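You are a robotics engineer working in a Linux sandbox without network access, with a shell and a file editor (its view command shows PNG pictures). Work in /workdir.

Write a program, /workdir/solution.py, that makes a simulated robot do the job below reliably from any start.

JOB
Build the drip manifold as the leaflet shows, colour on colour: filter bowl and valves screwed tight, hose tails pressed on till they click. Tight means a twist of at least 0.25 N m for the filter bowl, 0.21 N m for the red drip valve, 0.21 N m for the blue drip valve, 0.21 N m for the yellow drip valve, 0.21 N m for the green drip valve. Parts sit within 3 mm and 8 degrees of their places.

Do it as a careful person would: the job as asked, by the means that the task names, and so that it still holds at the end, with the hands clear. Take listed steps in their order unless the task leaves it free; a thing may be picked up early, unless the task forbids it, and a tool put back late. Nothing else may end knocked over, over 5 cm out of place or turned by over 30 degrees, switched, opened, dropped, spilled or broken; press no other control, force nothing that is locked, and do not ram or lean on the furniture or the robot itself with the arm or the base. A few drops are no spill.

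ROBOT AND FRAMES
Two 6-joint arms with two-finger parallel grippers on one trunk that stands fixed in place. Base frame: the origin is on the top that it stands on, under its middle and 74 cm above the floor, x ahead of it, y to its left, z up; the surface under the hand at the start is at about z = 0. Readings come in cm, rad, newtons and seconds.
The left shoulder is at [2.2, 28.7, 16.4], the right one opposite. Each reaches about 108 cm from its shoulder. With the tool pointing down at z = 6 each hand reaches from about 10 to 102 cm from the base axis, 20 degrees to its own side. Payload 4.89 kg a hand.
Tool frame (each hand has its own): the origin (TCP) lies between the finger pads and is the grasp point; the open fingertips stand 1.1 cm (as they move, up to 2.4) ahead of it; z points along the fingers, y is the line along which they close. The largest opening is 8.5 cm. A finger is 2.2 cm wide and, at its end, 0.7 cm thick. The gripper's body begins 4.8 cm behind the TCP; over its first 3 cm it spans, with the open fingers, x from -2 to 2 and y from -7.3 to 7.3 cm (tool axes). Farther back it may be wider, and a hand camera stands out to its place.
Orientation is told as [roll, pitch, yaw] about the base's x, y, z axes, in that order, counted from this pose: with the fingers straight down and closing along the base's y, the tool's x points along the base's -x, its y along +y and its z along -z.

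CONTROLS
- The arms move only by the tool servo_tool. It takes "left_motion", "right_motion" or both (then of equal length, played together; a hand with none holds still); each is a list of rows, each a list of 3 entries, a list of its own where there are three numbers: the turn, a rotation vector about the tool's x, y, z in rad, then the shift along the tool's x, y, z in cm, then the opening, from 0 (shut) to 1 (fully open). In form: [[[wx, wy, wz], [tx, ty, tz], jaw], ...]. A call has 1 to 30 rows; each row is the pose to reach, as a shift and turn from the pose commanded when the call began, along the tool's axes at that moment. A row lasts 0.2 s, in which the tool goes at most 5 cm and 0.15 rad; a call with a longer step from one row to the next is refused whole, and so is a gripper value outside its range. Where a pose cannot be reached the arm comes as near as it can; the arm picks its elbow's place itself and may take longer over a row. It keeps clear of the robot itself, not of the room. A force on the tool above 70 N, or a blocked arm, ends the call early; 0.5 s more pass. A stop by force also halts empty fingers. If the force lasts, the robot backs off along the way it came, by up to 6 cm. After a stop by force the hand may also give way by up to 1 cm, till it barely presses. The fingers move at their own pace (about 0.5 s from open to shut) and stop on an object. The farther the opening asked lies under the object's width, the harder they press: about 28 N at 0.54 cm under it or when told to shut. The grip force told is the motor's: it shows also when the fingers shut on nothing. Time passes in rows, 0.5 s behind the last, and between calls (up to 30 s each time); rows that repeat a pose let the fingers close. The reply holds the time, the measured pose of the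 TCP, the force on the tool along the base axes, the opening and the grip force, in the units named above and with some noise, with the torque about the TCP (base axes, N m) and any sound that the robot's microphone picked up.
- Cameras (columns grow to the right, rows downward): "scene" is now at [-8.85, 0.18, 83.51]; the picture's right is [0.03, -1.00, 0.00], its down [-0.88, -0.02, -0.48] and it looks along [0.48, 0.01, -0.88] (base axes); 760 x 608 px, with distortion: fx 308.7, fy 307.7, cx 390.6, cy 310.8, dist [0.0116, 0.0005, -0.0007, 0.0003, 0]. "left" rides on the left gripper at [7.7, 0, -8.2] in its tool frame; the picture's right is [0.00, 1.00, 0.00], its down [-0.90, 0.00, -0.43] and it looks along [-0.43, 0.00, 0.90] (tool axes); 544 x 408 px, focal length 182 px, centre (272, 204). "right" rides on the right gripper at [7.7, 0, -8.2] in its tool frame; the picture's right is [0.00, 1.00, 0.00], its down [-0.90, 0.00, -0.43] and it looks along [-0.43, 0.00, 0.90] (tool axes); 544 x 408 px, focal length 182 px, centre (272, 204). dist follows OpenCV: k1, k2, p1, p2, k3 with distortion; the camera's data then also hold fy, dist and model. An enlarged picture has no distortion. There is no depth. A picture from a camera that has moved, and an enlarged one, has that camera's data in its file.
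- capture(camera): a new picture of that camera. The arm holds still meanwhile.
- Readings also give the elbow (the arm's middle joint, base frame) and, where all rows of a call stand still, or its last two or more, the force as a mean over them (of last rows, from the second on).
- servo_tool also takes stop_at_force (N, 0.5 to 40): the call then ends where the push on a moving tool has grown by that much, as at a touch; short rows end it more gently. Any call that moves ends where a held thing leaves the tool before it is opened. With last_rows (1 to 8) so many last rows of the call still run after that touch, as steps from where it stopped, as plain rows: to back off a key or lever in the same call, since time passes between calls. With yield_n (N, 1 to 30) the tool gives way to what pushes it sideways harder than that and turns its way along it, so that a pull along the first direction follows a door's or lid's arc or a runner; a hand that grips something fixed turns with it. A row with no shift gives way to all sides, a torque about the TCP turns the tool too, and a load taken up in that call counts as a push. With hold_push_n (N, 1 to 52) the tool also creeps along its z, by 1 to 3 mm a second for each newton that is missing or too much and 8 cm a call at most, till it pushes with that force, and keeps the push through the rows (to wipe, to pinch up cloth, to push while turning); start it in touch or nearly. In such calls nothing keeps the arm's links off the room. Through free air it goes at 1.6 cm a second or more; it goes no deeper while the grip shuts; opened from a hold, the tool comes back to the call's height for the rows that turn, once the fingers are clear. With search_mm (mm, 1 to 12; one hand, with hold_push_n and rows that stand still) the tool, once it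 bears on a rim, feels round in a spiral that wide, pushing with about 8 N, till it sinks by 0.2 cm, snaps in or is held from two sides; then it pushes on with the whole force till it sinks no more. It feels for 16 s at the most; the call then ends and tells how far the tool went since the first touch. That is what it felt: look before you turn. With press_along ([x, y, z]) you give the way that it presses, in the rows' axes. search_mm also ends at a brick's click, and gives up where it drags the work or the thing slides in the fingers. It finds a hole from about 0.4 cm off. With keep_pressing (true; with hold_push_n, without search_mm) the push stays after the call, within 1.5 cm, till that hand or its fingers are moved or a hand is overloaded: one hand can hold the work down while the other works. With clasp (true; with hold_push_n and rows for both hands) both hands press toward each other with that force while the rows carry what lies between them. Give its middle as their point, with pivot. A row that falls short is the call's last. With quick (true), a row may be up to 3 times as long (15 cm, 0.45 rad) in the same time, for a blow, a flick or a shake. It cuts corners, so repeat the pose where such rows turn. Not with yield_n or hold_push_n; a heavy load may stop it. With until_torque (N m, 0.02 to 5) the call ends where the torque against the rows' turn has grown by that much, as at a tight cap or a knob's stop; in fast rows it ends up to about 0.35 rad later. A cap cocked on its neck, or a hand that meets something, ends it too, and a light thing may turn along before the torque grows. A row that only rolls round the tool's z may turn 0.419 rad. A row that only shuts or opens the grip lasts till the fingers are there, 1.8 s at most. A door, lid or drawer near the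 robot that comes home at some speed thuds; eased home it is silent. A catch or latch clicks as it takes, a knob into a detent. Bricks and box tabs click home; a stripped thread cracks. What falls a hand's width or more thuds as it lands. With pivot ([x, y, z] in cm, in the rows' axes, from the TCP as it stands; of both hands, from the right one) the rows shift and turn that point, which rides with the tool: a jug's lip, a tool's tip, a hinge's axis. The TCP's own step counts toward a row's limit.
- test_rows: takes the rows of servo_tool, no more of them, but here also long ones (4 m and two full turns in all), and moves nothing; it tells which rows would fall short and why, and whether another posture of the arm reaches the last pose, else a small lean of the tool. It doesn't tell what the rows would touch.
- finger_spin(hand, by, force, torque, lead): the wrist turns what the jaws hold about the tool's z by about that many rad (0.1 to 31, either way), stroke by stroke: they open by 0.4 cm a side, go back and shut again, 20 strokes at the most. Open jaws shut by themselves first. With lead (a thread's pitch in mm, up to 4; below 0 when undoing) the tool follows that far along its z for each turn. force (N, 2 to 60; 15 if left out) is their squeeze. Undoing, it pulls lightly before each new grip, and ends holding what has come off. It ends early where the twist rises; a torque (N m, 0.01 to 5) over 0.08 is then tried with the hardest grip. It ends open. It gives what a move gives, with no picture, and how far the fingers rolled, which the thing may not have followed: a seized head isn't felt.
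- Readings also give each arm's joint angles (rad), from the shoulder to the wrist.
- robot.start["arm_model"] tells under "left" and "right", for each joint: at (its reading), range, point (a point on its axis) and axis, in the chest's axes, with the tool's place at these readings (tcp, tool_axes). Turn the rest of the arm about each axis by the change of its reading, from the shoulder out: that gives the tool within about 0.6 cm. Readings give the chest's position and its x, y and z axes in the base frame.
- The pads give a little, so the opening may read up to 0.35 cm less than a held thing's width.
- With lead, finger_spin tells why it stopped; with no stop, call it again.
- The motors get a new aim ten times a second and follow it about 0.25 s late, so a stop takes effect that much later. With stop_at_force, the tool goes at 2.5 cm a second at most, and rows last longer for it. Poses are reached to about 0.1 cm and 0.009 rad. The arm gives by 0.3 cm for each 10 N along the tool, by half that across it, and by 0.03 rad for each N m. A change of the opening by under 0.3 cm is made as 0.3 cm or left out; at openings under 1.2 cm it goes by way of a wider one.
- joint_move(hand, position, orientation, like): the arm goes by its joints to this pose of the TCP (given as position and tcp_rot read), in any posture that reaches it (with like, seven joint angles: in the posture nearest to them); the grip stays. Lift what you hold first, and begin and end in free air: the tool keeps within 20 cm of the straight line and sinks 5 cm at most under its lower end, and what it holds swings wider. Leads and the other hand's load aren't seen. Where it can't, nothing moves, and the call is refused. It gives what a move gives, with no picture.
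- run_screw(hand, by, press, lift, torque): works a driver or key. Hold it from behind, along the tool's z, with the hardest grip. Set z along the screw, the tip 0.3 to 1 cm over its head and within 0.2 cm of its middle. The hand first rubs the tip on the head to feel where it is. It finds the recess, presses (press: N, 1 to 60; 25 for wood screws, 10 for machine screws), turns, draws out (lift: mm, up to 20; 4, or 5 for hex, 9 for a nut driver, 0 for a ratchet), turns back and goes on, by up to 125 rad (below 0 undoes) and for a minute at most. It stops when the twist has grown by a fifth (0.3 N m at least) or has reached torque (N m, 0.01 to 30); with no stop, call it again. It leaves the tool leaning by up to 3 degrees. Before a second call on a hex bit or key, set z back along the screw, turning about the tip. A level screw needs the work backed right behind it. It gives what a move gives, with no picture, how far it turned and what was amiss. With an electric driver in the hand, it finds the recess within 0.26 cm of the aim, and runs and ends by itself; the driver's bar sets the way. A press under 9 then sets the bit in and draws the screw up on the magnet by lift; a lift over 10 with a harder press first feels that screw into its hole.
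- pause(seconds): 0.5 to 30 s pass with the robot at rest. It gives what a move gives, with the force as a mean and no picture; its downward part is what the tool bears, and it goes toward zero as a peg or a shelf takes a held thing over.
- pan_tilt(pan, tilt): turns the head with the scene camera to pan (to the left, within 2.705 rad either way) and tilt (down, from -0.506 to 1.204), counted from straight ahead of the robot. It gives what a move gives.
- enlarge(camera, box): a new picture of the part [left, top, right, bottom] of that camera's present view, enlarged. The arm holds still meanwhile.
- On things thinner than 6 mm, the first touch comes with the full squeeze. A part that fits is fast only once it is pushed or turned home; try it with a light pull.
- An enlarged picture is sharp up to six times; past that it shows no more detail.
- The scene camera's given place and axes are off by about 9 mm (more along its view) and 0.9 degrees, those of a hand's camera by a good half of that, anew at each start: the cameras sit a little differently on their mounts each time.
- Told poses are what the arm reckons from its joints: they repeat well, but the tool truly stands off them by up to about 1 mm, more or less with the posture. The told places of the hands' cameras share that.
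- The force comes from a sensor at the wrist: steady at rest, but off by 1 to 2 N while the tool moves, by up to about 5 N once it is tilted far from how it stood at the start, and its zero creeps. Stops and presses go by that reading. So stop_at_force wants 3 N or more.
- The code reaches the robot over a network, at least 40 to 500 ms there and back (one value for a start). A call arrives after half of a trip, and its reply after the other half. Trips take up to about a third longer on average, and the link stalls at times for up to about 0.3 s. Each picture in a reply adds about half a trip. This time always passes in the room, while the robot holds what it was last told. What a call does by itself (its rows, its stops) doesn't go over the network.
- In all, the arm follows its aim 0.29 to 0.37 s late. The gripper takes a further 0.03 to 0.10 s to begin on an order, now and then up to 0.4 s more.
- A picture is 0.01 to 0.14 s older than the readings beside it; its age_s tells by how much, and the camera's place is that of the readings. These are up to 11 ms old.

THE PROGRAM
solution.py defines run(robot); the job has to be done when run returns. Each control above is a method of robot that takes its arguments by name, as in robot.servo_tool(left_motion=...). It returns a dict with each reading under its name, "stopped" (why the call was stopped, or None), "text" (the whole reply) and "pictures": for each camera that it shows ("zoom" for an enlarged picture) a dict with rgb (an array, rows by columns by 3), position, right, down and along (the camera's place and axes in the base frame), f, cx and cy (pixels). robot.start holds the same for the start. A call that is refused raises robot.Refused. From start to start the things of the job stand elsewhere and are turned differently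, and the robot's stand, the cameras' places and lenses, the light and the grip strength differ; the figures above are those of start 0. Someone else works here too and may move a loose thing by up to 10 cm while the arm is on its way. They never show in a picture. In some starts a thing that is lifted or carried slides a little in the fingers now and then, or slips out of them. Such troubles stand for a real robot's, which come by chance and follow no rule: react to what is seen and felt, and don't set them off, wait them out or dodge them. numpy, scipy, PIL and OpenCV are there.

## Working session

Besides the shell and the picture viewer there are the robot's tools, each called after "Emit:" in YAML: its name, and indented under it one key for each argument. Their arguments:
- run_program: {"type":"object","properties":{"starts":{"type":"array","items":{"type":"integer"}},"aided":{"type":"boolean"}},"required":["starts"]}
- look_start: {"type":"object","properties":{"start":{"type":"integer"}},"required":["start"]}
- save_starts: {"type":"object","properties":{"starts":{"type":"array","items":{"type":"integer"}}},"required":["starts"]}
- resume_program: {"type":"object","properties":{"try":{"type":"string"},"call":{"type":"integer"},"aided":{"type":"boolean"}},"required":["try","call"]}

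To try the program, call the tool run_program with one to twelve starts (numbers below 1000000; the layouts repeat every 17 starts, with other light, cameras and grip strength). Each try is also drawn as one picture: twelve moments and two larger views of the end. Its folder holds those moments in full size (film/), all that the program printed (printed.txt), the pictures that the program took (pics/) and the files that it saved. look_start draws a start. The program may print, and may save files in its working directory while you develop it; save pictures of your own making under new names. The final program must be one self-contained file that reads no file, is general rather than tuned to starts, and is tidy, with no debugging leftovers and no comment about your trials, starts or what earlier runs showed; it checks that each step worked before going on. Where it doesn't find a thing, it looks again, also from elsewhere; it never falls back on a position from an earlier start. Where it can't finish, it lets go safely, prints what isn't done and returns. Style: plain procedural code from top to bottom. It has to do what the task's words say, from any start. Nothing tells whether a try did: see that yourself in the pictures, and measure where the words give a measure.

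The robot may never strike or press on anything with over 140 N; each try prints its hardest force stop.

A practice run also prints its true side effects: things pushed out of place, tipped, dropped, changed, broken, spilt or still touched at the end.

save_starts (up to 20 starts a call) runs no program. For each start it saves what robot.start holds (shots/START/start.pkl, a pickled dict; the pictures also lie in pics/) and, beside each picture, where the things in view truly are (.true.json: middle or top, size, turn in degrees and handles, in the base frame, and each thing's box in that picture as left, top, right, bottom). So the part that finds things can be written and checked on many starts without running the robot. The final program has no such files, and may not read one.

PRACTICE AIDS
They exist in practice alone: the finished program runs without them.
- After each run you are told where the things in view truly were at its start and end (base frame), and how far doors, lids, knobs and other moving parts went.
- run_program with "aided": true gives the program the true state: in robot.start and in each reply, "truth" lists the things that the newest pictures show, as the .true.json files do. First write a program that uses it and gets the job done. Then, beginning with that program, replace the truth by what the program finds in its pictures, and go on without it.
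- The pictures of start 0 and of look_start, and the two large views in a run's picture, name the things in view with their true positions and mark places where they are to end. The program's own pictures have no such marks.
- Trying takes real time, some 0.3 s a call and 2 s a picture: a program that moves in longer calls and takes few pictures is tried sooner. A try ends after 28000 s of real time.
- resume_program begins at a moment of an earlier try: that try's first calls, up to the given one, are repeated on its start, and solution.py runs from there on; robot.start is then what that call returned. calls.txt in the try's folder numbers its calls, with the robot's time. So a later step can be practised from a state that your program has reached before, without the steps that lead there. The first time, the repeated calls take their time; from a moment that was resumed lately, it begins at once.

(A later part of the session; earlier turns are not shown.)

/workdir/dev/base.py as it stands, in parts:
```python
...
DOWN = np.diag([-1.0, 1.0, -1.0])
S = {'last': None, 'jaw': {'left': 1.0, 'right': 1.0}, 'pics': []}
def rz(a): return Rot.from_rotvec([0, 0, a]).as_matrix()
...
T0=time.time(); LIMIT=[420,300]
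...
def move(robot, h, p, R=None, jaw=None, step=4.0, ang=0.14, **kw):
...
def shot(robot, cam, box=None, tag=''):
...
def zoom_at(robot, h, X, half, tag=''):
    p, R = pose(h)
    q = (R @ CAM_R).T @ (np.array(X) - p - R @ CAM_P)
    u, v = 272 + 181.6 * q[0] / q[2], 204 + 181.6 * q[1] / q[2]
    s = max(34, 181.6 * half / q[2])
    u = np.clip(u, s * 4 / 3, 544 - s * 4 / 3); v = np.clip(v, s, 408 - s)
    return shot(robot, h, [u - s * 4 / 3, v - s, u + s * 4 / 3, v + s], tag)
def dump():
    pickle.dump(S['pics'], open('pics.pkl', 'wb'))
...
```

View /workdir/pics/a.png

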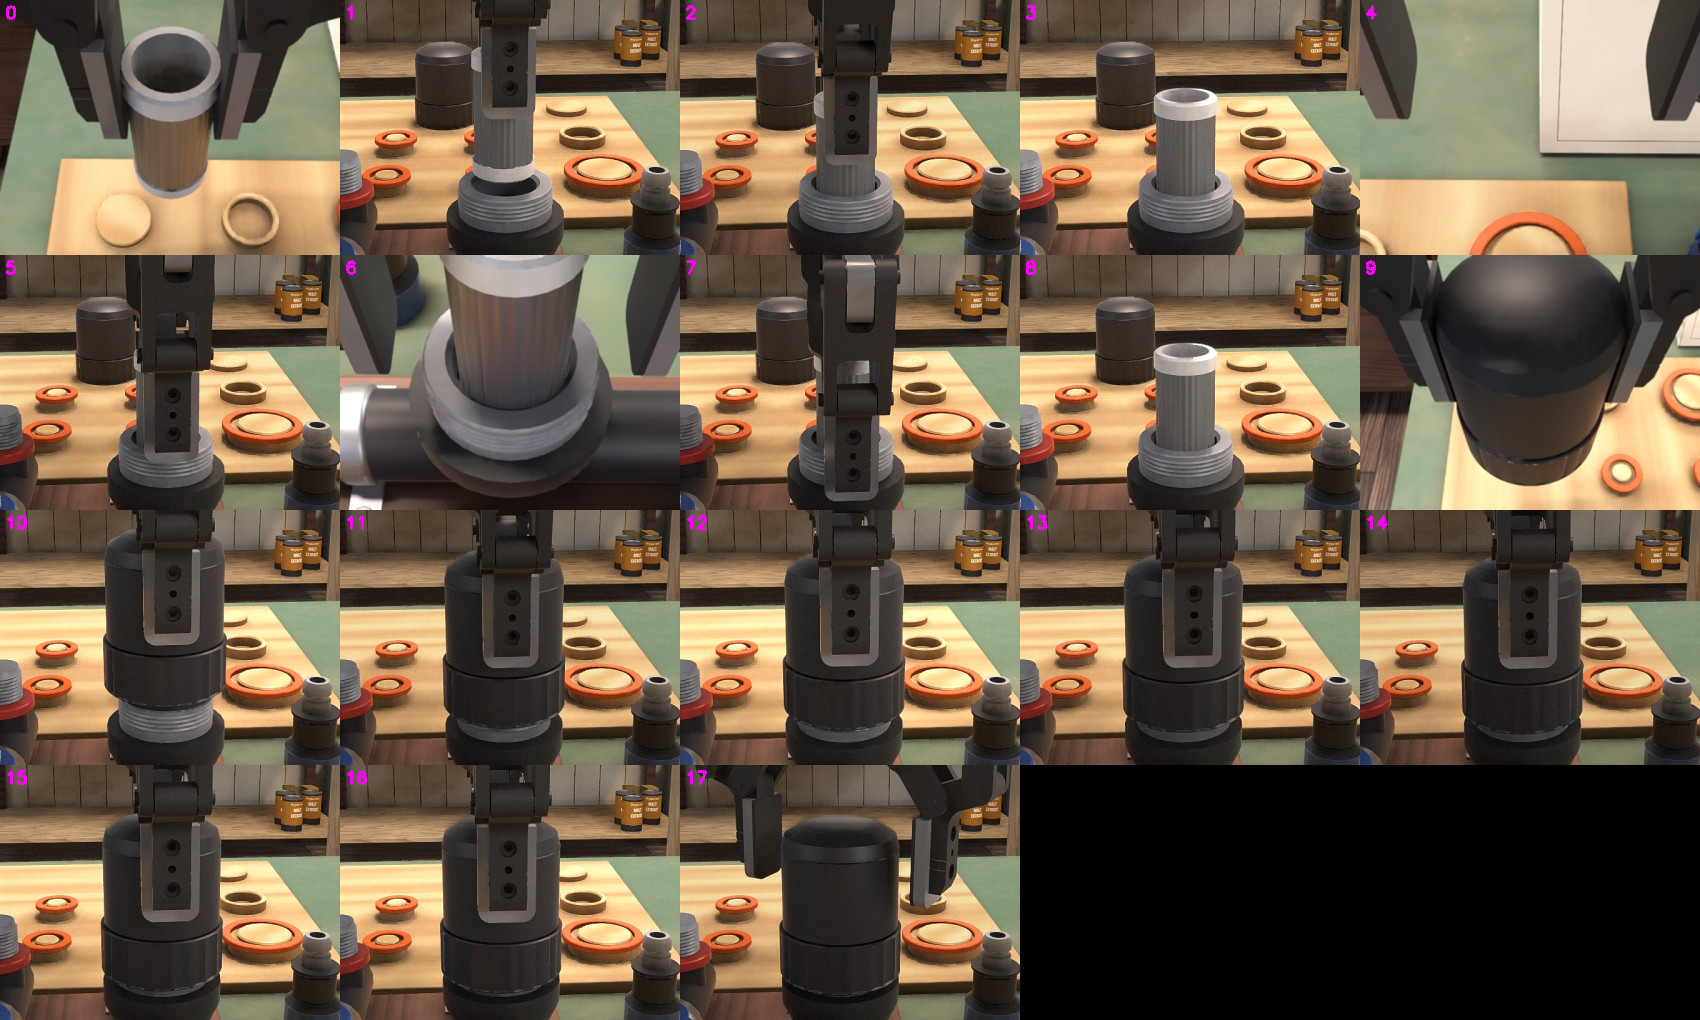

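View /workdir/pics/b.png

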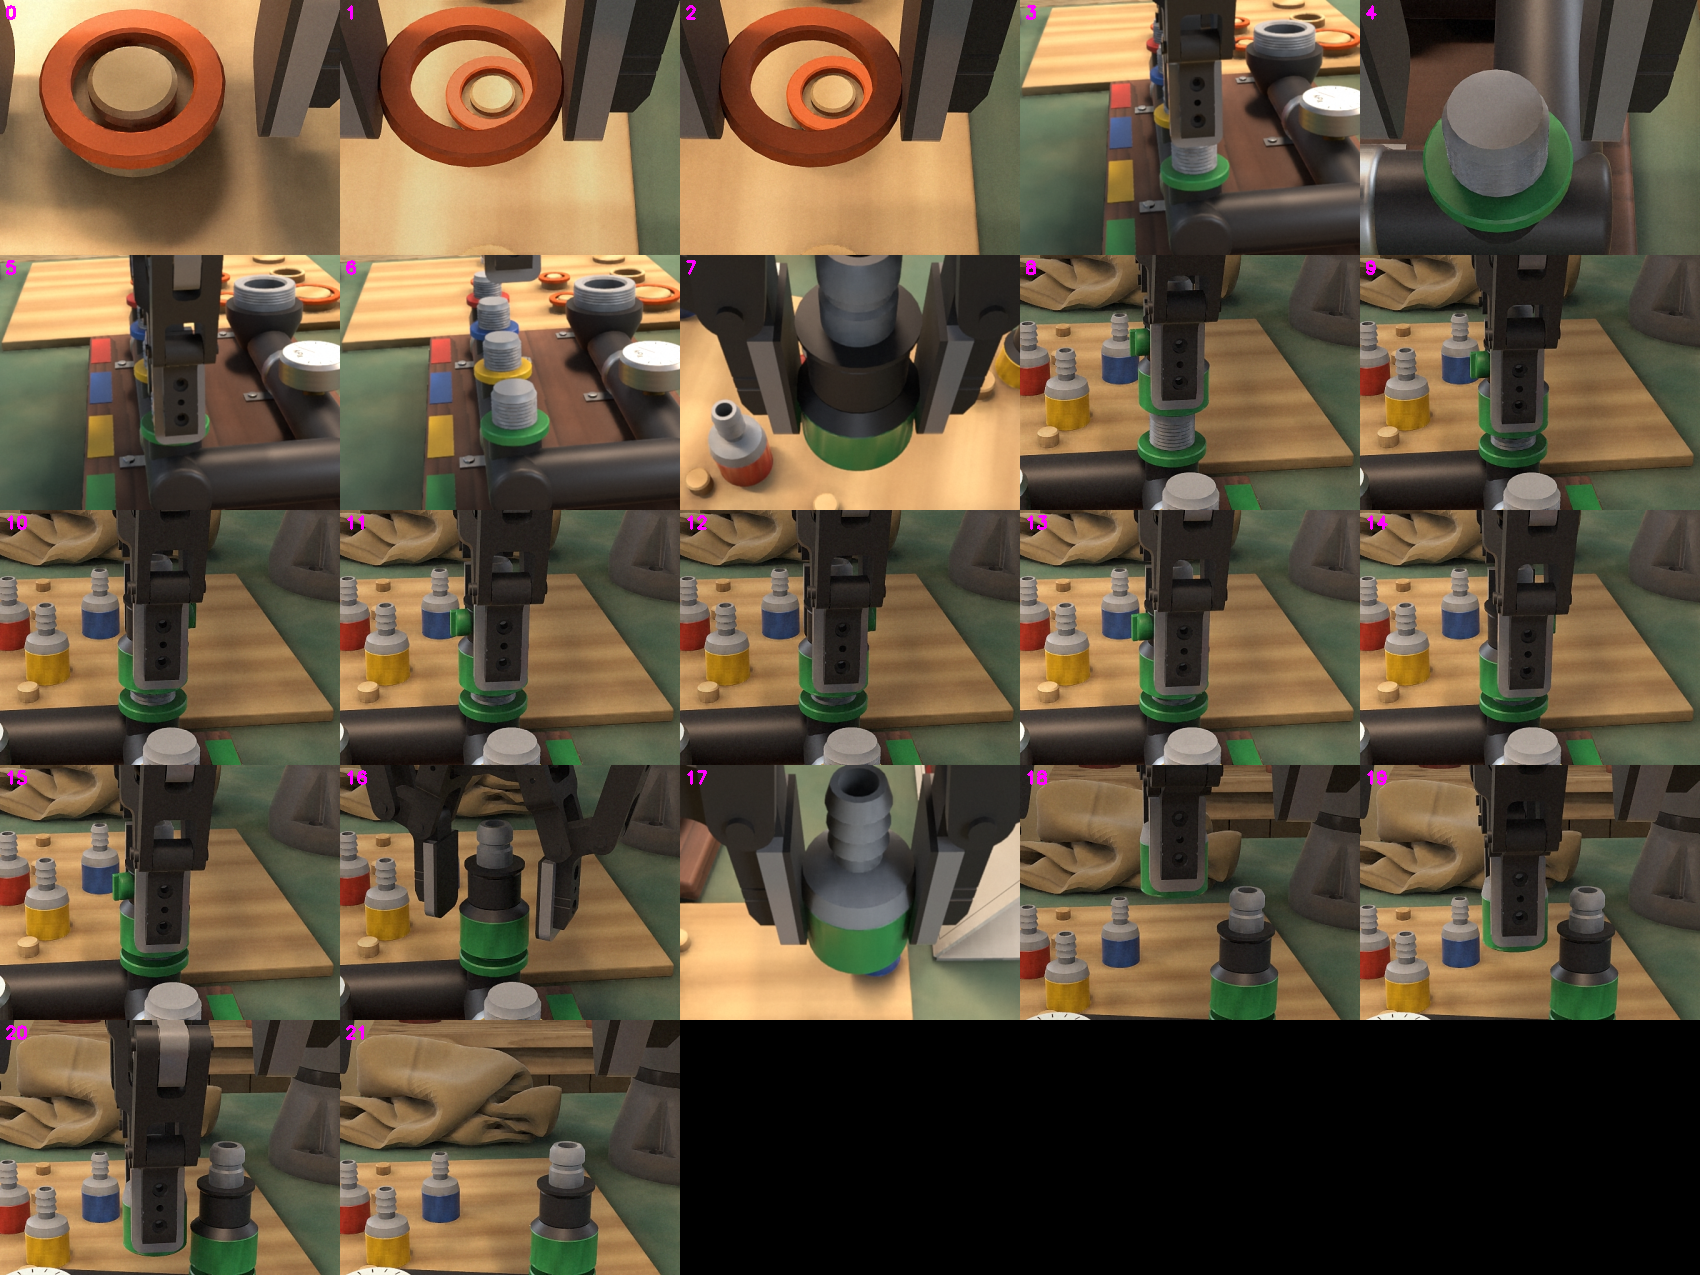

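```bash
cd /workdir
cat > dev/e4.py <<'EOF'
def run(robot):
    S['last'] = robot.start
    LIMIT[0]=400
    print('T0',T0)
    rng=np.random.default_rng(int(robot.start['pictures']['scene']['f']*10))
    sc=robot.start['pictures']['scene']; Rc=np.array([sc['right'],sc['down'],sc['along']]).T
    def tile(x0,x1,y0,y1,tag):
        X=np.array([(x,y,z) for x in (x0,x1) for y in (y0,y1) for z in (0,6)]); q=(X-sc['position'])@Rc; u=q[:,:2]/q[:,2:]*sc['f']+[sc['cx'],sc['cy']]
        return shot(robot,'scene',np.r_[np.maximum(u.min(0),0),np.minimum(u.max(0),[760,608])],tag)
    try:
        move(robot,'left',[56,18,36],DOWN); move(robot,'right',[56,-20,36],DOWN)
        T={}
        def note(p):
            for t in p['truth']: T[t['name']]=t
        note(tile(20,64,-52,6,'tile')); note(tile(20,64,2,60,'tile'))
        B=np.array(T['manifold board']['centre']); B[2]=0
        tile(B[0]-12,B[0]+12,B[1]-17,B[1]+17,'cal')
        for h,s in (('left',1),('right',-1)):
            if h=='left': move(robot,'right',[42,-38,30],DOWN)
            move(robot,h,B+[3,0,32],DOWN)
            for yaw in (-1.6*s,0,1.6*s):
                move(robot,h,B+[0,0,17]+rz(yaw)@[3,0,0],rz(yaw)@DOWN,ang=0.14)
                shot(robot,h,[118,0,426,231],tag='cal')
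            move(robot,h,[44,B[1]+36*s,28],DOWN); note(shot(robot,h,[118,0,426,231],tag='survey'))
            names=[n for n in T if (n.startswith('filter s') or n in('filter bowl','valve washer'))] if h=='left' else [n for n in T if 'drip valve' in n or 'hose tail' in n]
            for n in sorted(names,key=lambda n:-s*T[n]['centre'][1]):
                X=np.array(T[n]['centre']); yaw=rng.uniform(-.6,.6)
                p=np.r_[X[:2],15]-rz(yaw)@[rng.uniform(0,4),0,0]
                if p[0]>47 and abs(p[1]-B[1])<32: p[0]=47
                move(robot,h,p,rz(yaw)@DOWN); zoom_at(robot,h,X,8,n)
            move(robot,h,[42,B[1]+38*s,30],DOWN)
    finally:
        dump(); print('T1',time.time(),time.time()-T0)
EOF
cat dev/base.py dev/e4.py > solution.py; grep -n while solution.py
```

```text
(no output)
```

Emit:
run_program:
  starts: [18,19,21,22,23,25,26,27,29,30,32,33]
  aided: true

```text
start 18: the program ran to its end; ended at 61 s after 50 calls; force stops 0; side effects: none; picture: runs/007_start18/film.png
truly, at the start (base frame, cm): manifold board middle [32.3, 12.0, 4.0], turned -90.0 degrees; filter seal middle [44.8, 33.5, 1.9], turned -90.0 degrees; filter screen middle [41.7, 52.3, 3.7], turned 167.0 degrees; valve washer middle [36.8, 41.0, 1.9], turned -90.0 degrees; valve washer middle [36.8, 33.5, 1.9], turned -90.0 degrees; valve washer middle [29.8, 41.0, 1.9], turned -90.0 degrees; valve washer middle [29.8, 33.5, 1.9], turned -90.0 degrees; filter bowl middle [50.7, 57.0, 3.8], turned 8.0 degrees; red drip valve middle [52.1, -37.2, 1.5], turned -165.0 degrees; red hose tail middle [32.4, -12.4, 3.4], turned -123.0 degrees; blue drip valve middle [46.3, 3.2, 2.9], turned 171.0 degrees; blue hose tail middle [44.1, -23.8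, 3.4], turned 156.0 degrees; yellow drip valve middle [41.6, -36.4, 1.4], turned 16.0 degrees; yellow hose tail middle [40.2, -6.0, 3.4], turned 177.0 degrees; green drip valve middle [57.0, -22.9, 1.4], turned 135.0 degrees; green hose tail middle [32.7, -22.1, 3.4], turned -77.0 degrees
truly, at the end (base frame, cm): manifold board middle [32.3, 12.0, 4.0], turned -90.0 degrees; filter seal middle [44.8, 33.5, 1.9], turned -90.0 degrees; filter screen middle [41.7, 52.3, 3.7], turned 167.0 degrees; valve washer middle [36.8, 41.0, 1.9], turned -90.0 degrees; valve washer middle [36.8, 33.5, 1.9], turned -90.0 degrees; valve washer middle [29.8, 41.0, 1.9], turned -90.0 degrees; valve washer middle [29.8, 33.5, 1.9], turned -90.0 degrees; filter bowl middle [50.7, 57.0, 3.8], turned 8.0 degrees; red drip valve middle [52.1, -37.2, 1.5], turned -165.0 degrees; red hose tail middle [32.4, -12.4, 3.4], turned -123.0 degrees; blue drip valve middle [46.3, 3.2, 2.9], turned 171.0 degrees; blue hose tail middle [44.1, -23.8, 3.4], turned 156.0 degrees; yellow drip valve middle [41.6, -36.4, 1.4], turned 16.0 degrees; yellow hose tail middle [40.2, -6.0, 3.4], turned 177.0 degrees; green drip valve middle [57.0, -22.9, 1.4], turned 135.0 degrees; green hose tail middle [32.7, -22.1, 3.4], turned -77.0 degrees
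T0 1798115711.4046104
T1 1798115783.7823942 72.37778425216675

start 19: the program ran to its end; ended at 64 s after 50 calls; force stops 0; side effects: none; picture: runs/007_start19/film.png
truly, at the start (base frame, cm): manifold board middle [32.3, 2.0, 4.0], turned -90.0 degrees; filter seal middle [44.8, 23.5, 1.9], turned -90.0 degrees; filter screen middle [49.0, 34.0, 3.7], turned 70.0 degrees; valve washer middle [36.8, 31.0, 1.9], turned -90.0 degrees; valve washer middle [36.8, 23.5, 1.9], turned -90.0 degrees; valve washer middle [29.8, 31.0, 1.9], turned -90.0 degrees; valve washer middle [29.8, 23.5, 1.9], turned -90.0 degrees; filter bowl middle [40.6, 47.1, 4.0], turned 179.0 degrees; red drip valve middle [44.2, -29.9, 3.8], turned 12.0 degrees; red hose tail middle [27.9, -24.9, 3.4], turned 21.0 degrees; blue drip valve middle [47.6, 3.2, 2.9], turned -104.0 degrees; blue hose tail middle [30.5, -40.2, 3.4], turned -62.0 degrees; yellow drip valve middle [48.1, -37.4, 3.8], turned 40.0 degrees; yellow hose tail middle [42.9, -24.5, 3.4], turned 151.0 degrees; green drip valve middle [39.4, -41.3, 3.8], turned -30.0 degrees; green hose tail middle [41.8, -34.9, 3.4], turned -87.0 degrees
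truly, at the end (base frame, cm): manifold board middle [32.3, 2.0, 4.0], turned -90.0 degrees; filter seal middle [44.8, 23.5, 1.9], turned -90.0 degrees; filter screen middle [49.0, 34.0, 3.7], turned 70.0 degrees; valve washer middle [36.8, 31.0, 1.9], turned -90.0 degrees; valve washer middle [36.8, 23.5, 1.9], turned -90.0 degrees; valve washer middle [29.8, 31.0, 1.9], turned -90.0 degrees; valve washer middle [29.8, 23.5, 1.9], turned -90.0 degrees; filter bowl middle [40.6, 47.1, 4.0], turned 179.0 degrees; red drip valve middle [44.2, -29.9, 3.8], turned 12.0 degrees; red hose tail middle [27.9, -24.9, 3.4], turned 21.0 degrees; blue drip valve middle [47.6, 3.2, 2.9], turned -104.0 degrees; blue hose tail middle [30.5, -40.2, 3.4], turned -62.0 degrees; yellow drip valve middle [48.1, -37.4, 3.8], turned 40.0 degrees; yellow hose tail middle [42.9, -24.5, 3.4], turned 151.0 degrees; green drip valve middle [39.4, -41.3, 3.8], turned -30.0 degrees; green hose tail middle [41.8, -34.9, 3.4], turned -87.0 degrees
T0 1798115762.5332792
T1 1798115827.5086708 64.97539210319519

start 21: the program ran to its end; ended at 65 s after 50 calls; force stops 0; side effects: none; picture: runs/007_start21/film.png
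truly, at the start (base frame, cm): manifold board middle [32.3, 3.2, 4.0], turned -90.0 degrees; filter seal middle [44.8, 23.5, 1.9], turned -90.0 degrees; filter screen middle [41.6, 36.1, 3.7], turned 14.0 degrees; valve washer middle [36.8, 31.0, 1.9], turned -90.0 degrees; valve washer middle [36.8, 23.5, 1.9], turned -90.0 degrees; valve washer middle [29.8, 31.0, 1.9], turned -90.0 degrees; valve washer middle [29.8, 23.5, 1.9], turned -90.0 degrees; filter bowl middle [49.6, 46.9, 3.9], turned -15.0 degrees; red drip valve middle [38.3, -39.1, 3.8], turned 103.0 degrees; red hose tail middle [28.7, -26.5, 3.4], turned 116.0 degrees; blue drip valve middle [46.5, -2.2, 2.9], turned -163.0 degrees; blue hose tail middle [37.4, -33.0, 3.4], turned -75.0 degrees; yellow drip valve middle [56.6, -38.9, 1.4], turned 58.0 degrees; yellow hose tail middle [38.6, -20.7, 3.4], turned -172.0 degrees; green drip valve middle [44.7, -24.6, 3.8], turned -90.0 degrees; green hose tail middle [55.8, -23.8, 1.3], turned -41.0 degrees
truly, at the end (base frame, cm): manifold board middle [32.3, 3.2, 4.0], turned -90.0 degrees; filter seal middle [44.8, 23.5, 1.9], turned -90.0 degrees; filter screen middle [41.6, 36.1, 3.7], turned 14.0 degrees; valve washer middle [36.8, 31.0, 1.9], turned -90.0 degrees; valve washer middle [36.8, 23.5, 1.9], turned -90.0 degrees; valve washer middle [29.8, 31.0, 1.9], turned -90.0 degrees; valve washer middle [29.8, 23.5, 1.9], turned -90.0 degrees; filter bowl middle [49.6, 46.9, 3.9], turned -15.0 degrees; red drip valve middle [38.3, -39.1, 3.8], turned 103.0 degrees; red hose tail middle [28.7, -26.5, 3.4], turned 116.0 degrees; blue drip valve middle [46.5, -2.2, 2.9], turned -163.0 degrees; blue hose tail middle [37.4, -33.0, 3.4],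 turned -75.0 degrees; yellow drip valve middle [56.6, -38.9, 1.4], turned 58.0 degrees; yellow hose tail middle [38.6, -20.7, 3.4], turned -172.0 degrees; green drip valve middle [44.7, -24.6, 3.8], turned -90.0 degrees; green hose tail middle [55.8, -23.8, 1.3], turned -41.0 degrees
T0 1798115663.0481586
T1 1798115747.0825238 84.03436541557312

start 22: the program ran to its end; ended at 77 s after 50 calls; force stops 0; side effects: none; picture: runs/007_start22/film.png
truly, at the start (base frame, cm): manifold board middle [39.2, 12.8, 4.0], turned -83.0 degrees; filter seal middle [44.8, 33.5, 1.9], turned -90.0 degrees; filter screen middle [37.2, 47.2, 3.7], turned 79.0 degrees; valve washer middle [36.8, 41.0, 1.9], turned -90.0 degrees; valve washer middle [36.8, 33.5, 1.9], turned -90.0 degrees; valve washer middle [29.8, 41.0, 1.9], turned -90.0 degrees; valve washer middle [29.8, 33.5, 1.9], turned -90.0 degrees; filter bowl middle [37.9, 54.8, 4.3], turned -132.0 degrees; red drip valve middle [31.3, -22.9, 3.8], turned 74.0 degrees; red hose tail middle [34.0, -11.8, 3.4], turned -100.0 degrees; blue drip valve middle [44.7, -7.8, 3.8], turned -90.0 degrees; blue hose tail middle [44.1, -18.8, 3.4], turned -90.0 degrees; yellow drip valve middle [41.4, -34.9, 1.4], turned 6.0 degrees; yellow hose tail middle [37.1, -6.8, 3.4], turned -63.0 degrees; green drip valve middle [54.7, -17.8, 1.7], turned 107.0 degrees; green hose tail middle [33.0, -36.5, 1.6], turned -179.0 degrees
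truly, at the end (base frame, cm): manifold board middle [39.2, 12.8, 4.0], turned -83.0 degrees; filter seal middle [44.8, 33.5, 1.9], turned -90.0 degrees; filter screen middle [37.2, 47.2, 3.7], turned 79.0 degrees; valve washer middle [36.8, 41.0, 1.9], turned -90.0 degrees; valve washer middle [36.8, 33.5, 1.9], turned -90.0 degrees; valve washer middle [29.8, 41.0, 1.9], turned -90.0 degrees; valve washer middle [29.8, 33.5, 1.9], turned -90.0 degrees; filter bowl middle [37.9, 54.8, 4.3], turned -132.0 degrees; red drip valve middle [31.3, -22.9, 3.8], turned 74.0 degrees; red hose tail middle [34.0, -11.8, 3.4], turned -100.0 degrees; blue drip valve middle [44.7, -7.8, 3.8], turned -90.0 degrees; blue hose tail middle [44.1, -18.8, 3.4], turned -90.0 degrees; yellow drip valve middle [41.4, -34.9, 1.4], turned 6.0 degrees; yellow hose tail middle [37.1, -6.8, 3.4], turned -63.0 degrees; green drip valve middle [54.7, -17.8, 1.7], turned 107.0 degrees; green hose tail middle [33.0, -36.5, 1.6], turned -179.0 degrees
T0 1798115728.4884892
T1 1798115806.9411292 78.45264077186584

start 23: the program ran to its end; ended at 84 s after 50 calls; force stops 0; side effects: none; picture: runs/007_start23/film.png
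truly, at the start (base frame, cm): manifold board middle [32.5, 12.7, 4.0], turned -91.0 degrees; filter seal middle [44.0, 34.0, 1.9], turned -89.0 degrees; filter screen middle [51.3, 42.6, 2.8], turned -19.0 degrees; valve washer middle [35.9, 41.3, 1.9], turned -89.0 degrees; valve washer middle [36.0, 33.8, 1.9], turned -89.0 degrees; valve washer middle [28.9, 41.2, 1.9], turned -89.0 degrees; valve washer middle [29.0, 33.7, 1.9], turned -89.0 degrees; red drip valve middle [46.5, -11.0, 3.8], turned 16.0 degrees; red hose tail middle [41.4, -15.6, 3.4], turned 12.0 degrees; blue drip valve middle [45.9, 0.9, 2.9], turned -49.0 degrees; blue hose tail middle [34.5, -35.8, 1.5], turned -10.0 degrees; yellow drip valve middle [55.9, -19.5, 1.4], turned 62.0 degrees; yellow hose tail middle [29.0, -16.1, 3.4], turned -33.0 degrees; green drip valve middle [59.0, -11.3, 1.4], turned 42.0 degrees; green hose tail middle [41.9, -23.9, 3.4], turned 109.0 degrees; jar sealer switch middle [89.5, 26.0, 15.8], turned to -0.0 degrees (shut 0.0, open 50.0)
truly, at the end (base frame, cm): manifold board middle [32.5, 12.7, 4.0], turned -91.0 degrees; filter seal middle [44.0, 34.0, 1.9], turned -89.0 degrees; filter screen middle [51.3, 42.6, 2.8], turned -19.0 degrees; valve washer middle [35.9, 41.3, 1.9], turned -89.0 degrees; valve washer middle [36.0, 33.8, 1.9], turned -89.0 degrees; valve washer middle [28.9, 41.2, 1.9], turned -89.0 degrees; valve washer middle [29.0, 33.7, 1.9], turned -89.0 degrees; red drip valve middle [46.5, -11.0, 3.8], turned 16.0 degrees; red hose tail middle [41.4, -15.6, 3.4], turned 12.0 degrees; blue drip valve middle [45.9, 0.9, 2.9], turned -49.0 degrees; blue hose tail middle [34.5, -35.8, 1.5], turned -10.0 degrees; yellow drip valve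 middle [55.9, -19.5, 1.4], turned 62.0 degrees; yellow hose tail middle [29.0, -16.1, 3.4], turned -33.0 degrees; green drip valve middle [59.0, -11.3, 1.4], turned 42.0 degrees; green hose tail middle [41.9, -23.9, 3.4], turned 109.0 degrees; valve parts board middle [33.3, -18.0, 0.9], turned -90.0 degrees
truly, parts that move: jar sealer switch turns from 0 (shut) to 50 (open) degrees: -0 at the start, -0 to -0 on the way, -0 at the end
T0 1798115724.3013847
T1 1798115808.9538648 84.6524806022644

start 25: the program ran to its end; ended at 71 s after 50 calls; force stops 0; side effects: none; picture: runs/007_start25/film.png
truly, at the start (base frame, cm): manifold board middle [32.3, 12.0, 4.0], turned -90.0 degrees; filter seal middle [44.8, 33.5, 1.9], turned -90.0 degrees; filter screen middle [49.1, 40.4, 3.7], turned 151.0 degrees; valve washer middle [36.8, 41.0, 1.9], turned -90.0 degrees; valve washer middle [36.8, 33.5, 1.9], turned -90.0 degrees; valve washer middle [29.8, 41.0, 1.9], turned -90.0 degrees; valve washer middle [29.8, 33.5, 1.9], turned -90.0 degrees; filter bowl middle [33.5, 55.0, 4.3], turned 155.0 degrees; red drip valve middle [41.9, -22.6, 3.8], turned -173.0 degrees; red hose tail middle [28.6, -12.9, 3.4], turned -59.0 degrees; blue drip valve middle [47.9, -6.8, 3.8], turned 39.0 degrees; blue hose tail middle [55.1, -22.9, 1.5], turned 84.0 degrees; yellow drip valve middle [50.5, -37.7, 1.4], turned -36.0 degrees; yellow hose tail middle [39.1, -5.5, 3.4], turned 34.0 degrees; green drip valve middle [42.2, -17.2, 3.8], turned -122.0 degrees; green hose tail middle [35.8, -37.0, 1.4], turned 18.0 degrees
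truly, at the end (base frame, cm): manifold board middle [32.3, 12.0, 4.0], turned -90.0 degrees; filter seal middle [44.8, 33.5, 1.9], turned -90.0 degrees; filter screen middle [49.1, 40.4, 3.7], turned 151.0 degrees; valve washer middle [36.8, 41.0, 1.9], turned -90.0 degrees; valve washer middle [36.8, 33.5, 1.9], turned -90.0 degrees; valve washer middle [29.8, 41.0, 1.9], turned -90.0 degrees; valve washer middle [29.8, 33.5, 1.9], turned -90.0 degrees; filter bowl middle [33.5, 55.0, 4.3], turned 155.0 degrees; red drip valve middle [41.9, -22.6, 3.8], turned -173.0 degrees; red hose tail middle [28.6, -12.9, 3.4], turned -59.0 degrees; blue drip valve middle [47.9, -6.8, 3.8], turned 39.0 degrees; blue hose tail middle [55.1, -22.9, 1.5], turned 84.0 degrees; yellow drip valve middle [50.5, -37.7, 1.4], turned -36.0 degrees; yellow hose tail middle [39.1, -5.5, 3.4], turned 34.0 degrees; green drip valve middle [42.2, -17.2, 3.8], turned -122.0 degrees; green hose tail middle [35.8, -37.0, 1.4], turned 18.0 degrees
T0 1798115669.11015
T1 1798115754.8071115 85.6969621181488

start 26: the program ran to its end; ended at 62 s after 50 calls; force stops 0; side effects: none; picture: runs/007_start26/film.png
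truly, at the start (base frame, cm): manifold board middle [32.3, 2.0, 4.0], turned -90.0 degrees; filter seal middle [44.8, 23.5, 1.9], turned -90.0 degrees; filter screen middle [31.2, 42.5, 3.7], turned -108.0 degrees; valve washer middle [36.8, 31.0, 1.9], turned -90.0 degrees; valve washer middle [36.8, 23.5, 1.9], turned -90.0 degrees; valve washer middle [29.8, 31.0, 1.9], turned -90.0 degrees; valve washer middle [29.8, 23.5, 1.9], turned -90.0 degrees; filter bowl middle [46.1, 46.7, 4.1], turned 12.0 degrees; red drip valve middle [42.6, -29.8, 3.8], turned -146.0 degrees; red hose tail middle [37.1, -26.5, 3.4], turned 77.0 degrees; blue drip valve middle [47.8, -18.6, 3.8], turned 116.0 degrees; blue hose tail middle [30.5, -27.9, 3.4], turned 126.0 degrees; yellow drip valve middle [46.9, -40.7, 3.8], turned 88.0 degrees; yellow hose tail middle [34.2, -20.8, 3.4], turned 29.0 degrees; green drip valve middle [34.3, -33.5, 3.8], turned 103.0 degrees; green hose tail middle [56.5, -26.6, 2.5], turned -100.0 degrees
truly, at the end (base frame, cm): manifold board middle [32.3, 2.0, 4.0], turned -90.0 degrees; filter seal middle [44.8, 23.5, 1.9], turned -90.0 degrees; filter screen middle [31.2, 42.5, 3.7], turned -108.0 degrees; valve washer middle [36.8, 31.0, 1.9], turned -90.0 degrees; valve washer middle [36.8, 23.5, 1.9], turned -90.0 degrees; valve washer middle [29.8, 31.0, 1.9], turned -90.0 degrees; valve washer middle [29.8, 23.5, 1.9], turned -90.0 degrees; filter bowl middle [46.1, 46.7, 4.1], turned 12.0 degrees; red drip valve middle [42.6, -29.8, 3.8], turned -146.0 degrees; red hose tail middle [37.1, -26.5, 3.4], turned 77.0 degrees; blue drip valve middle [47.8, -18.6, 3.8], turned 116.0 degrees; blue hose tail middle [30.5, -27.9, 3.4],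 turned 126.0 degrees; yellow drip valve middle [46.9, -40.7, 3.8], turned 88.0 degrees; yellow hose tail middle [34.2, -20.8, 3.4], turned 29.0 degrees; green drip valve middle [34.3, -33.5, 3.8], turned 103.0 degrees; green hose tail middle [56.5, -26.6, 2.5], turned -100.0 degrees
T0 1798115766.7439377
T1 1798115830.2893708 63.54543399810791

start 27: the program ran to its end; ended at 66 s after 50 calls; force stops 0; side effects: none; picture: runs/007_start27/film.png
truly, at the start (base frame, cm): manifold board middle [32.3, 12.0, 4.0], turned -90.0 degrees; filter seal middle [44.8, 33.5, 1.9], turned -90.0 degrees; filter screen middle [37.9, 50.9, 3.7], turned -78.0 degrees; valve washer middle [36.8, 41.0, 1.9], turned -90.0 degrees; valve washer middle [36.8, 33.5, 1.9], turned -90.0 degrees; valve washer middle [29.8, 41.0, 1.9], turned -90.0 degrees; valve washer middle [29.8, 33.5, 1.9], turned -90.0 degrees; filter bowl middle [44.8, 56.9, 4.0], turned 109.0 degrees; red drip valve middle [47.8, -21.3, 3.8], turned -7.0 degrees; red hose tail middle [38.6, -10.4, 3.4], turned -8.0 degrees; blue drip valve middle [48.2, -5.4, 3.8], turned -107.0 degrees; blue hose tail middle [30.5, -27.7, 3.4], turned -171.0 degrees; yellow drip valve middle [55.5, -31.3, 1.7], turned 85.0 degrees; yellow hose tail middle [30.5, -8.4, 3.4], turned -21.0 degrees; green drip valve middle [44.7, -14.6, 3.8], turned -90.0 degrees; green hose tail middle [38.0, -21.8, 3.4], turned -66.0 degrees
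truly, at the end (base frame, cm): manifold board middle [32.3, 12.0, 4.0], turned -90.0 degrees; filter seal middle [44.8, 33.5, 1.9], turned -90.0 degrees; filter screen middle [37.9, 50.9, 3.7], turned -78.0 degrees; valve washer middle [36.8, 41.0, 1.9], turned -90.0 degrees; valve washer middle [36.8, 33.5, 1.9], turned -90.0 degrees; valve washer middle [29.8, 41.0, 1.9], turned -90.0 degrees; valve washer middle [29.8, 33.5, 1.9], turned -90.0 degrees; filter bowl middle [44.8, 56.9, 4.0], turned 109.0 degrees; red drip valve middle [47.8, -21.3, 3.8], turned -7.0 degrees; red hose tail middle [38.6, -10.4, 3.4], turned -8.0 degrees; blue drip valve middle [48.2, -5.4, 3.8], turned -107.0 degrees; blue hose tail middle [30.5, -27.7, 3.4], turned -171.0 degrees; yellow drip valve middle [55.5, -31.3, 1.7], turned 85.0 degrees; yellow hose tail middle [30.5, -8.4, 3.4], turned -21.0 degrees; green drip valve middle [44.7, -14.6, 3.8], turned -90.0 degrees; green hose tail middle [38.0, -21.8, 3.4], turned -66.0 degrees
T0 1798115711.1644075
T1 1798115787.6302764 76.46586966514587

start 29: the program ran to its end; ended at 63 s after 50 calls; force stops 0; side effects: none; picture: runs/007_start29/film.png
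truly, at the start (base frame, cm): manifold board middle [32.4, 3.0, 4.0], turned -89.0 degrees; filter seal middle [44.8, 23.5, 1.9], turned -90.0 degrees; filter screen middle [51.3, 43.0, 2.8], turned 41.0 degrees; valve washer middle [36.8, 31.0, 1.9], turned -90.0 degrees; valve washer middle [36.8, 23.5, 1.9], turned -90.0 degrees; valve washer middle [29.8, 31.0, 1.9], turned -90.0 degrees; valve washer middle [29.8, 23.5, 1.9], turned -90.0 degrees; filter bowl middle [51.7, 35.4, 3.9], turned -72.0 degrees; red drip valve middle [32.9, -29.2, 3.8], turned 145.0 degrees; red hose tail middle [30.2, -17.8, 3.4], turned 108.0 degrees; blue drip valve middle [43.7, -8.5, 1.4], turned 157.0 degrees; blue hose tail middle [32.4, -41.4, 3.4], turned -45.0 degrees; yellow drip valve middle [44.7, -47.5, 1.4], turned 24.0 degrees; yellow hose tail middle [41.1, -19.6, 3.4], turned 170.0 degrees; green drip valve middle [37.8, -39.4, 3.8], turned -17.0 degrees; green hose tail middle [39.5, -28.3, 3.4], turned -149.0 degrees
truly, at the end (base frame, cm): manifold board middle [32.4, 3.0, 4.0], turned -89.0 degrees; filter seal middle [44.8, 23.5, 1.9], turned -90.0 degrees; filter screen middle [51.3, 43.0, 2.8], turned 41.0 degrees; valve washer middle [36.8, 31.0, 1.9], turned -90.0 degrees; valve washer middle [36.8, 23.5, 1.9], turned -90.0 degrees; valve washer middle [29.8, 31.0, 1.9], turned -90.0 degrees; valve washer middle [29.8, 23.5, 1.9], turned -90.0 degrees; filter bowl middle [51.7, 35.4, 3.9], turned -72.0 degrees; red drip valve middle [32.9, -29.2, 3.8], turned 145.0 degrees; red hose tail middle [30.2, -17.8, 3.4], turned 108.0 degrees; blue drip valve middle [43.7, -8.5, 1.4], turned 157.0 degrees; blue hose tail middle [32.4, -41.4, 3.4], turned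 -45.0 degrees; yellow drip valve middle [44.7, -47.5, 1.4], turned 24.0 degrees; yellow hose tail middle [41.1, -19.6, 3.4], turned 170.0 degrees; green drip valve middle [37.8, -39.4, 3.8], turned -17.0 degrees; green hose tail middle [39.5, -28.3, 3.4], turned -149.0 degrees
T0 1798115662.872752
T1 1798115745.7392082 82.86645674705505

start 30: the program ran to its end; ended at 67 s after 50 calls; force stops 0; side effects: none; picture: runs/007_start30/film.png
truly, at the start (base frame, cm): manifold board middle [32.3, 2.0, 4.0], turned -90.0 degrees; filter seal middle [43.9, 23.6, 1.9], turned -91.0 degrees; filter screen middle [32.3, 39.0, 3.7], turned 175.0 degrees; valve washer middle [36.1, 31.3, 1.9], turned -91.0 degrees; valve washer middle [35.9, 23.8, 1.9], turned -91.0 degrees; valve washer middle [29.1, 31.5, 1.9], turned -91.0 degrees; valve washer middle [28.9, 24.0, 1.9], turned -91.0 degrees; filter bowl middle [50.9, 38.6, 4.0], turned 68.0 degrees; red drip valve middle [38.8, -31.5, 3.8], turned 84.0 degrees; red hose tail middle [40.5, -16.8, 3.4], turned 100.0 degrees; blue drip valve middle [46.5, -9.3, 1.4], turned -130.0 degrees; blue hose tail middle [37.9, -46.5, 1.4], turned 4.0 degrees; yellow drip valve middle [55.9, -41.2, 1.4], turned 114.0 degrees; yellow hose tail middle [29.9, -15.2, 3.4], turned -4.0 degrees; green drip valve middle [55.3, -30.9, 1.5], turned -123.0 degrees; green hose tail middle [32.1, -31.2, 3.4], turned -169.0 degrees
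truly, at the end (base frame, cm): manifold board middle [32.3, 2.0, 4.0], turned -90.0 degrees; filter seal middle [43.9, 23.6, 1.9], turned -91.0 degrees; filter screen middle [32.3, 39.0, 3.7], turned 175.0 degrees; valve washer middle [36.1, 31.3, 1.9], turned -91.0 degrees; valve washer middle [35.9, 23.8, 1.9], turned -91.0 degrees; valve washer middle [29.1, 31.5, 1.9], turned -91.0 degrees; valve washer middle [28.9, 24.0, 1.9], turned -91.0 degrees; filter bowl middle [50.9, 38.6, 4.0], turned 68.0 degrees; red drip valve middle [38.8, -31.5, 3.8], turned 84.0 degrees; red hose tail middle [40.5, -16.8, 3.4], turned 100.0 degrees; blue drip valve middle [46.5, -9.3, 1.4], turned -130.0 degrees; blue hose tail middle [37.9, -46.5, 1.4], turned 4.0 degrees; yellow drip valve middle [55.9, -41.2, 1.4], turned 114.0 degrees; yellow hose tail middle [29.9, -15.2, 3.4], turned -4.0 degrees; green drip valve middle [55.3, -30.9, 1.5], turned -123.0 degrees; green hose tail middle [32.1, -31.2, 3.4], turned -169.0 degrees
T0 1798115672.7023263
T1 1798115756.281087 83.57876133918762

start 32: the program ran to its end; ended at 74 s after 50 calls; force stops 0; side effects: none; picture: runs/007_start32/film.png
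truly, at the start (base frame, cm): manifold board middle [32.3, 12.0, 4.0], turned -90.0 degrees; filter seal middle [44.8, 33.5, 1.9], turned -90.0 degrees; filter screen middle [54.0, 54.7, 1.4], turned -89.0 degrees; valve washer middle [36.8, 41.0, 1.9], turned -90.0 degrees; valve washer middle [36.8, 33.5, 1.9], turned -90.0 degrees; valve washer middle [29.8, 41.0, 1.9], turned -90.0 degrees; valve washer middle [29.8, 33.5, 1.9], turned -90.0 degrees; filter bowl middle [39.4, 48.0, 4.3], turned -91.0 degrees; red drip valve middle [47.0, -22.6, 3.8], turned 16.0 degrees; red hose tail middle [41.8, -11.2, 3.4], turned -19.0 degrees; blue drip valve middle [44.8, 17.6, 2.9], turned -38.0 degrees; blue hose tail middle [54.2, -32.5, 1.5], turned -120.0 degrees; yellow drip valve middle [42.2, -28.9, 3.8], turned -12.0 degrees; yellow hose tail middle [37.5, -5.7, 3.4], turned -3.0 degrees; green drip valve middle [47.3, -12.8, 3.8], turned 78.0 degrees; green hose tail middle [30.6, -31.8, 3.4], turned -136.0 degrees
truly, at the end (base frame, cm): manifold board middle [32.3, 12.0, 4.0], turned -90.0 degrees; filter seal middle [44.8, 33.5, 1.9], turned -90.0 degrees; filter screen middle [54.0, 54.7, 1.4], turned -89.0 degrees; valve washer middle [36.8, 41.0, 1.9], turned -90.0 degrees; valve washer middle [36.8, 33.5, 1.9], turned -90.0 degrees; valve washer middle [29.8, 41.0, 1.9], turned -90.0 degrees; valve washer middle [29.8, 33.5, 1.9], turned -90.0 degrees; filter bowl middle [39.4, 48.0, 4.3], turned -91.0 degrees; red drip valve middle [47.0, -22.6, 3.8], turned 16.0 degrees; red hose tail middle [41.8, -11.2, 3.4], turned -19.0 degrees; blue drip valve middle [44.8, 17.6, 2.9], turned -38.0 degrees; blue hose tail middle [54.2, -32.5, 1.5], turned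 -120.0 degrees; yellow drip valve middle [42.2, -28.9, 3.8], turned -12.0 degrees; yellow hose tail middle [37.5, -5.7, 3.4], turned -3.0 degrees; green drip valve middle [47.3, -12.8, 3.8], turned 78.0 degrees; green hose tail middle [30.6, -31.8, 3.4], turned -136.0 degrees
T0 1798115754.7406085
T1 1798115828.4549315 73.7143235206604

start 33: the program ran to its end; ended at 64 s after 50 calls; force stops 0; side effects: none; picture: runs/007_start33/film.png
truly, at the start (base frame, cm): manifold board middle [32.3, 12.0, 4.0], turned -90.0 degrees; filter seal middle [45.1, 33.6, 1.9], turned -90.0 degrees; filter screen middle [49.6, 52.1, 3.7], turned 135.0 degrees; valve washer middle [37.0, 41.1, 1.9], turned -90.0 degrees; valve washer middle [37.1, 33.6, 1.9], turned -90.0 degrees; valve washer middle [30.0, 41.0, 1.9], turned -90.0 degrees; valve washer middle [30.1, 33.5, 1.9], turned -90.0 degrees; filter bowl middle [38.0, 53.7, 4.3], turned 87.0 degrees; red drip valve middle [54.8, -25.2, 1.4], turned 57.0 degrees; red hose tail middle [34.4, -12.7, 3.4], turned -136.0 degrees; blue drip valve middle [47.9, -8.7, 3.8], turned -38.0 degrees; blue hose tail middle [36.0, -24.5, 3.4], turned 138.0 degrees; yellow drip valve middle [41.3, -29.6, 3.8], turned 85.0 degrees; yellow hose tail middle [38.4, -6.4, 3.4], turned 115.0 degrees; green drip valve middle [44.7, -14.6, 3.8], turned -90.0 degrees; green hose tail middle [30.4, -28.4, 3.4], turned -168.0 degrees
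truly, at the end (base frame, cm): manifold board middle [32.3, 12.0, 4.0], turned -90.0 degrees; filter seal middle [45.1, 33.6, 1.9], turned -90.0 degrees; filter screen middle [49.6, 52.1, 3.7], turned 135.0 degrees; valve washer middle [37.0, 41.1, 1.9], turned -90.0 degrees; valve washer middle [37.1, 33.6, 1.9], turned -90.0 degrees; valve washer middle [30.0, 41.0, 1.9], turned -90.0 degrees; valve washer middle [30.1, 33.5, 1.9], turned -90.0 degrees; filter bowl middle [38.0, 53.7, 4.3], turned 87.0 degrees; red drip valve middle [54.8, -25.2, 1.4], turned 57.0 degrees; red hose tail middle [34.4, -12.7, 3.4], turned -136.0 degrees; blue drip valve middle [47.9, -8.7, 3.8], turned -38.0 degrees; blue hose tail middle [36.0, -24.5, 3.4], turned 138.0 degrees; yellow drip valve middle [41.3, -29.6, 3.8], turned 85.0 degrees; yellow hose tail middle [38.4, -6.4, 3.4], turned 115.0 degrees; green drip valve middle [44.7, -14.6, 3.8], turned -90.0 degrees; green hose tail middle [30.4, -28.4, 3.4], turned -168.0 degrees
T0 1798115754.2893083
T1 1798115821.7537038 67.46439623832703
```

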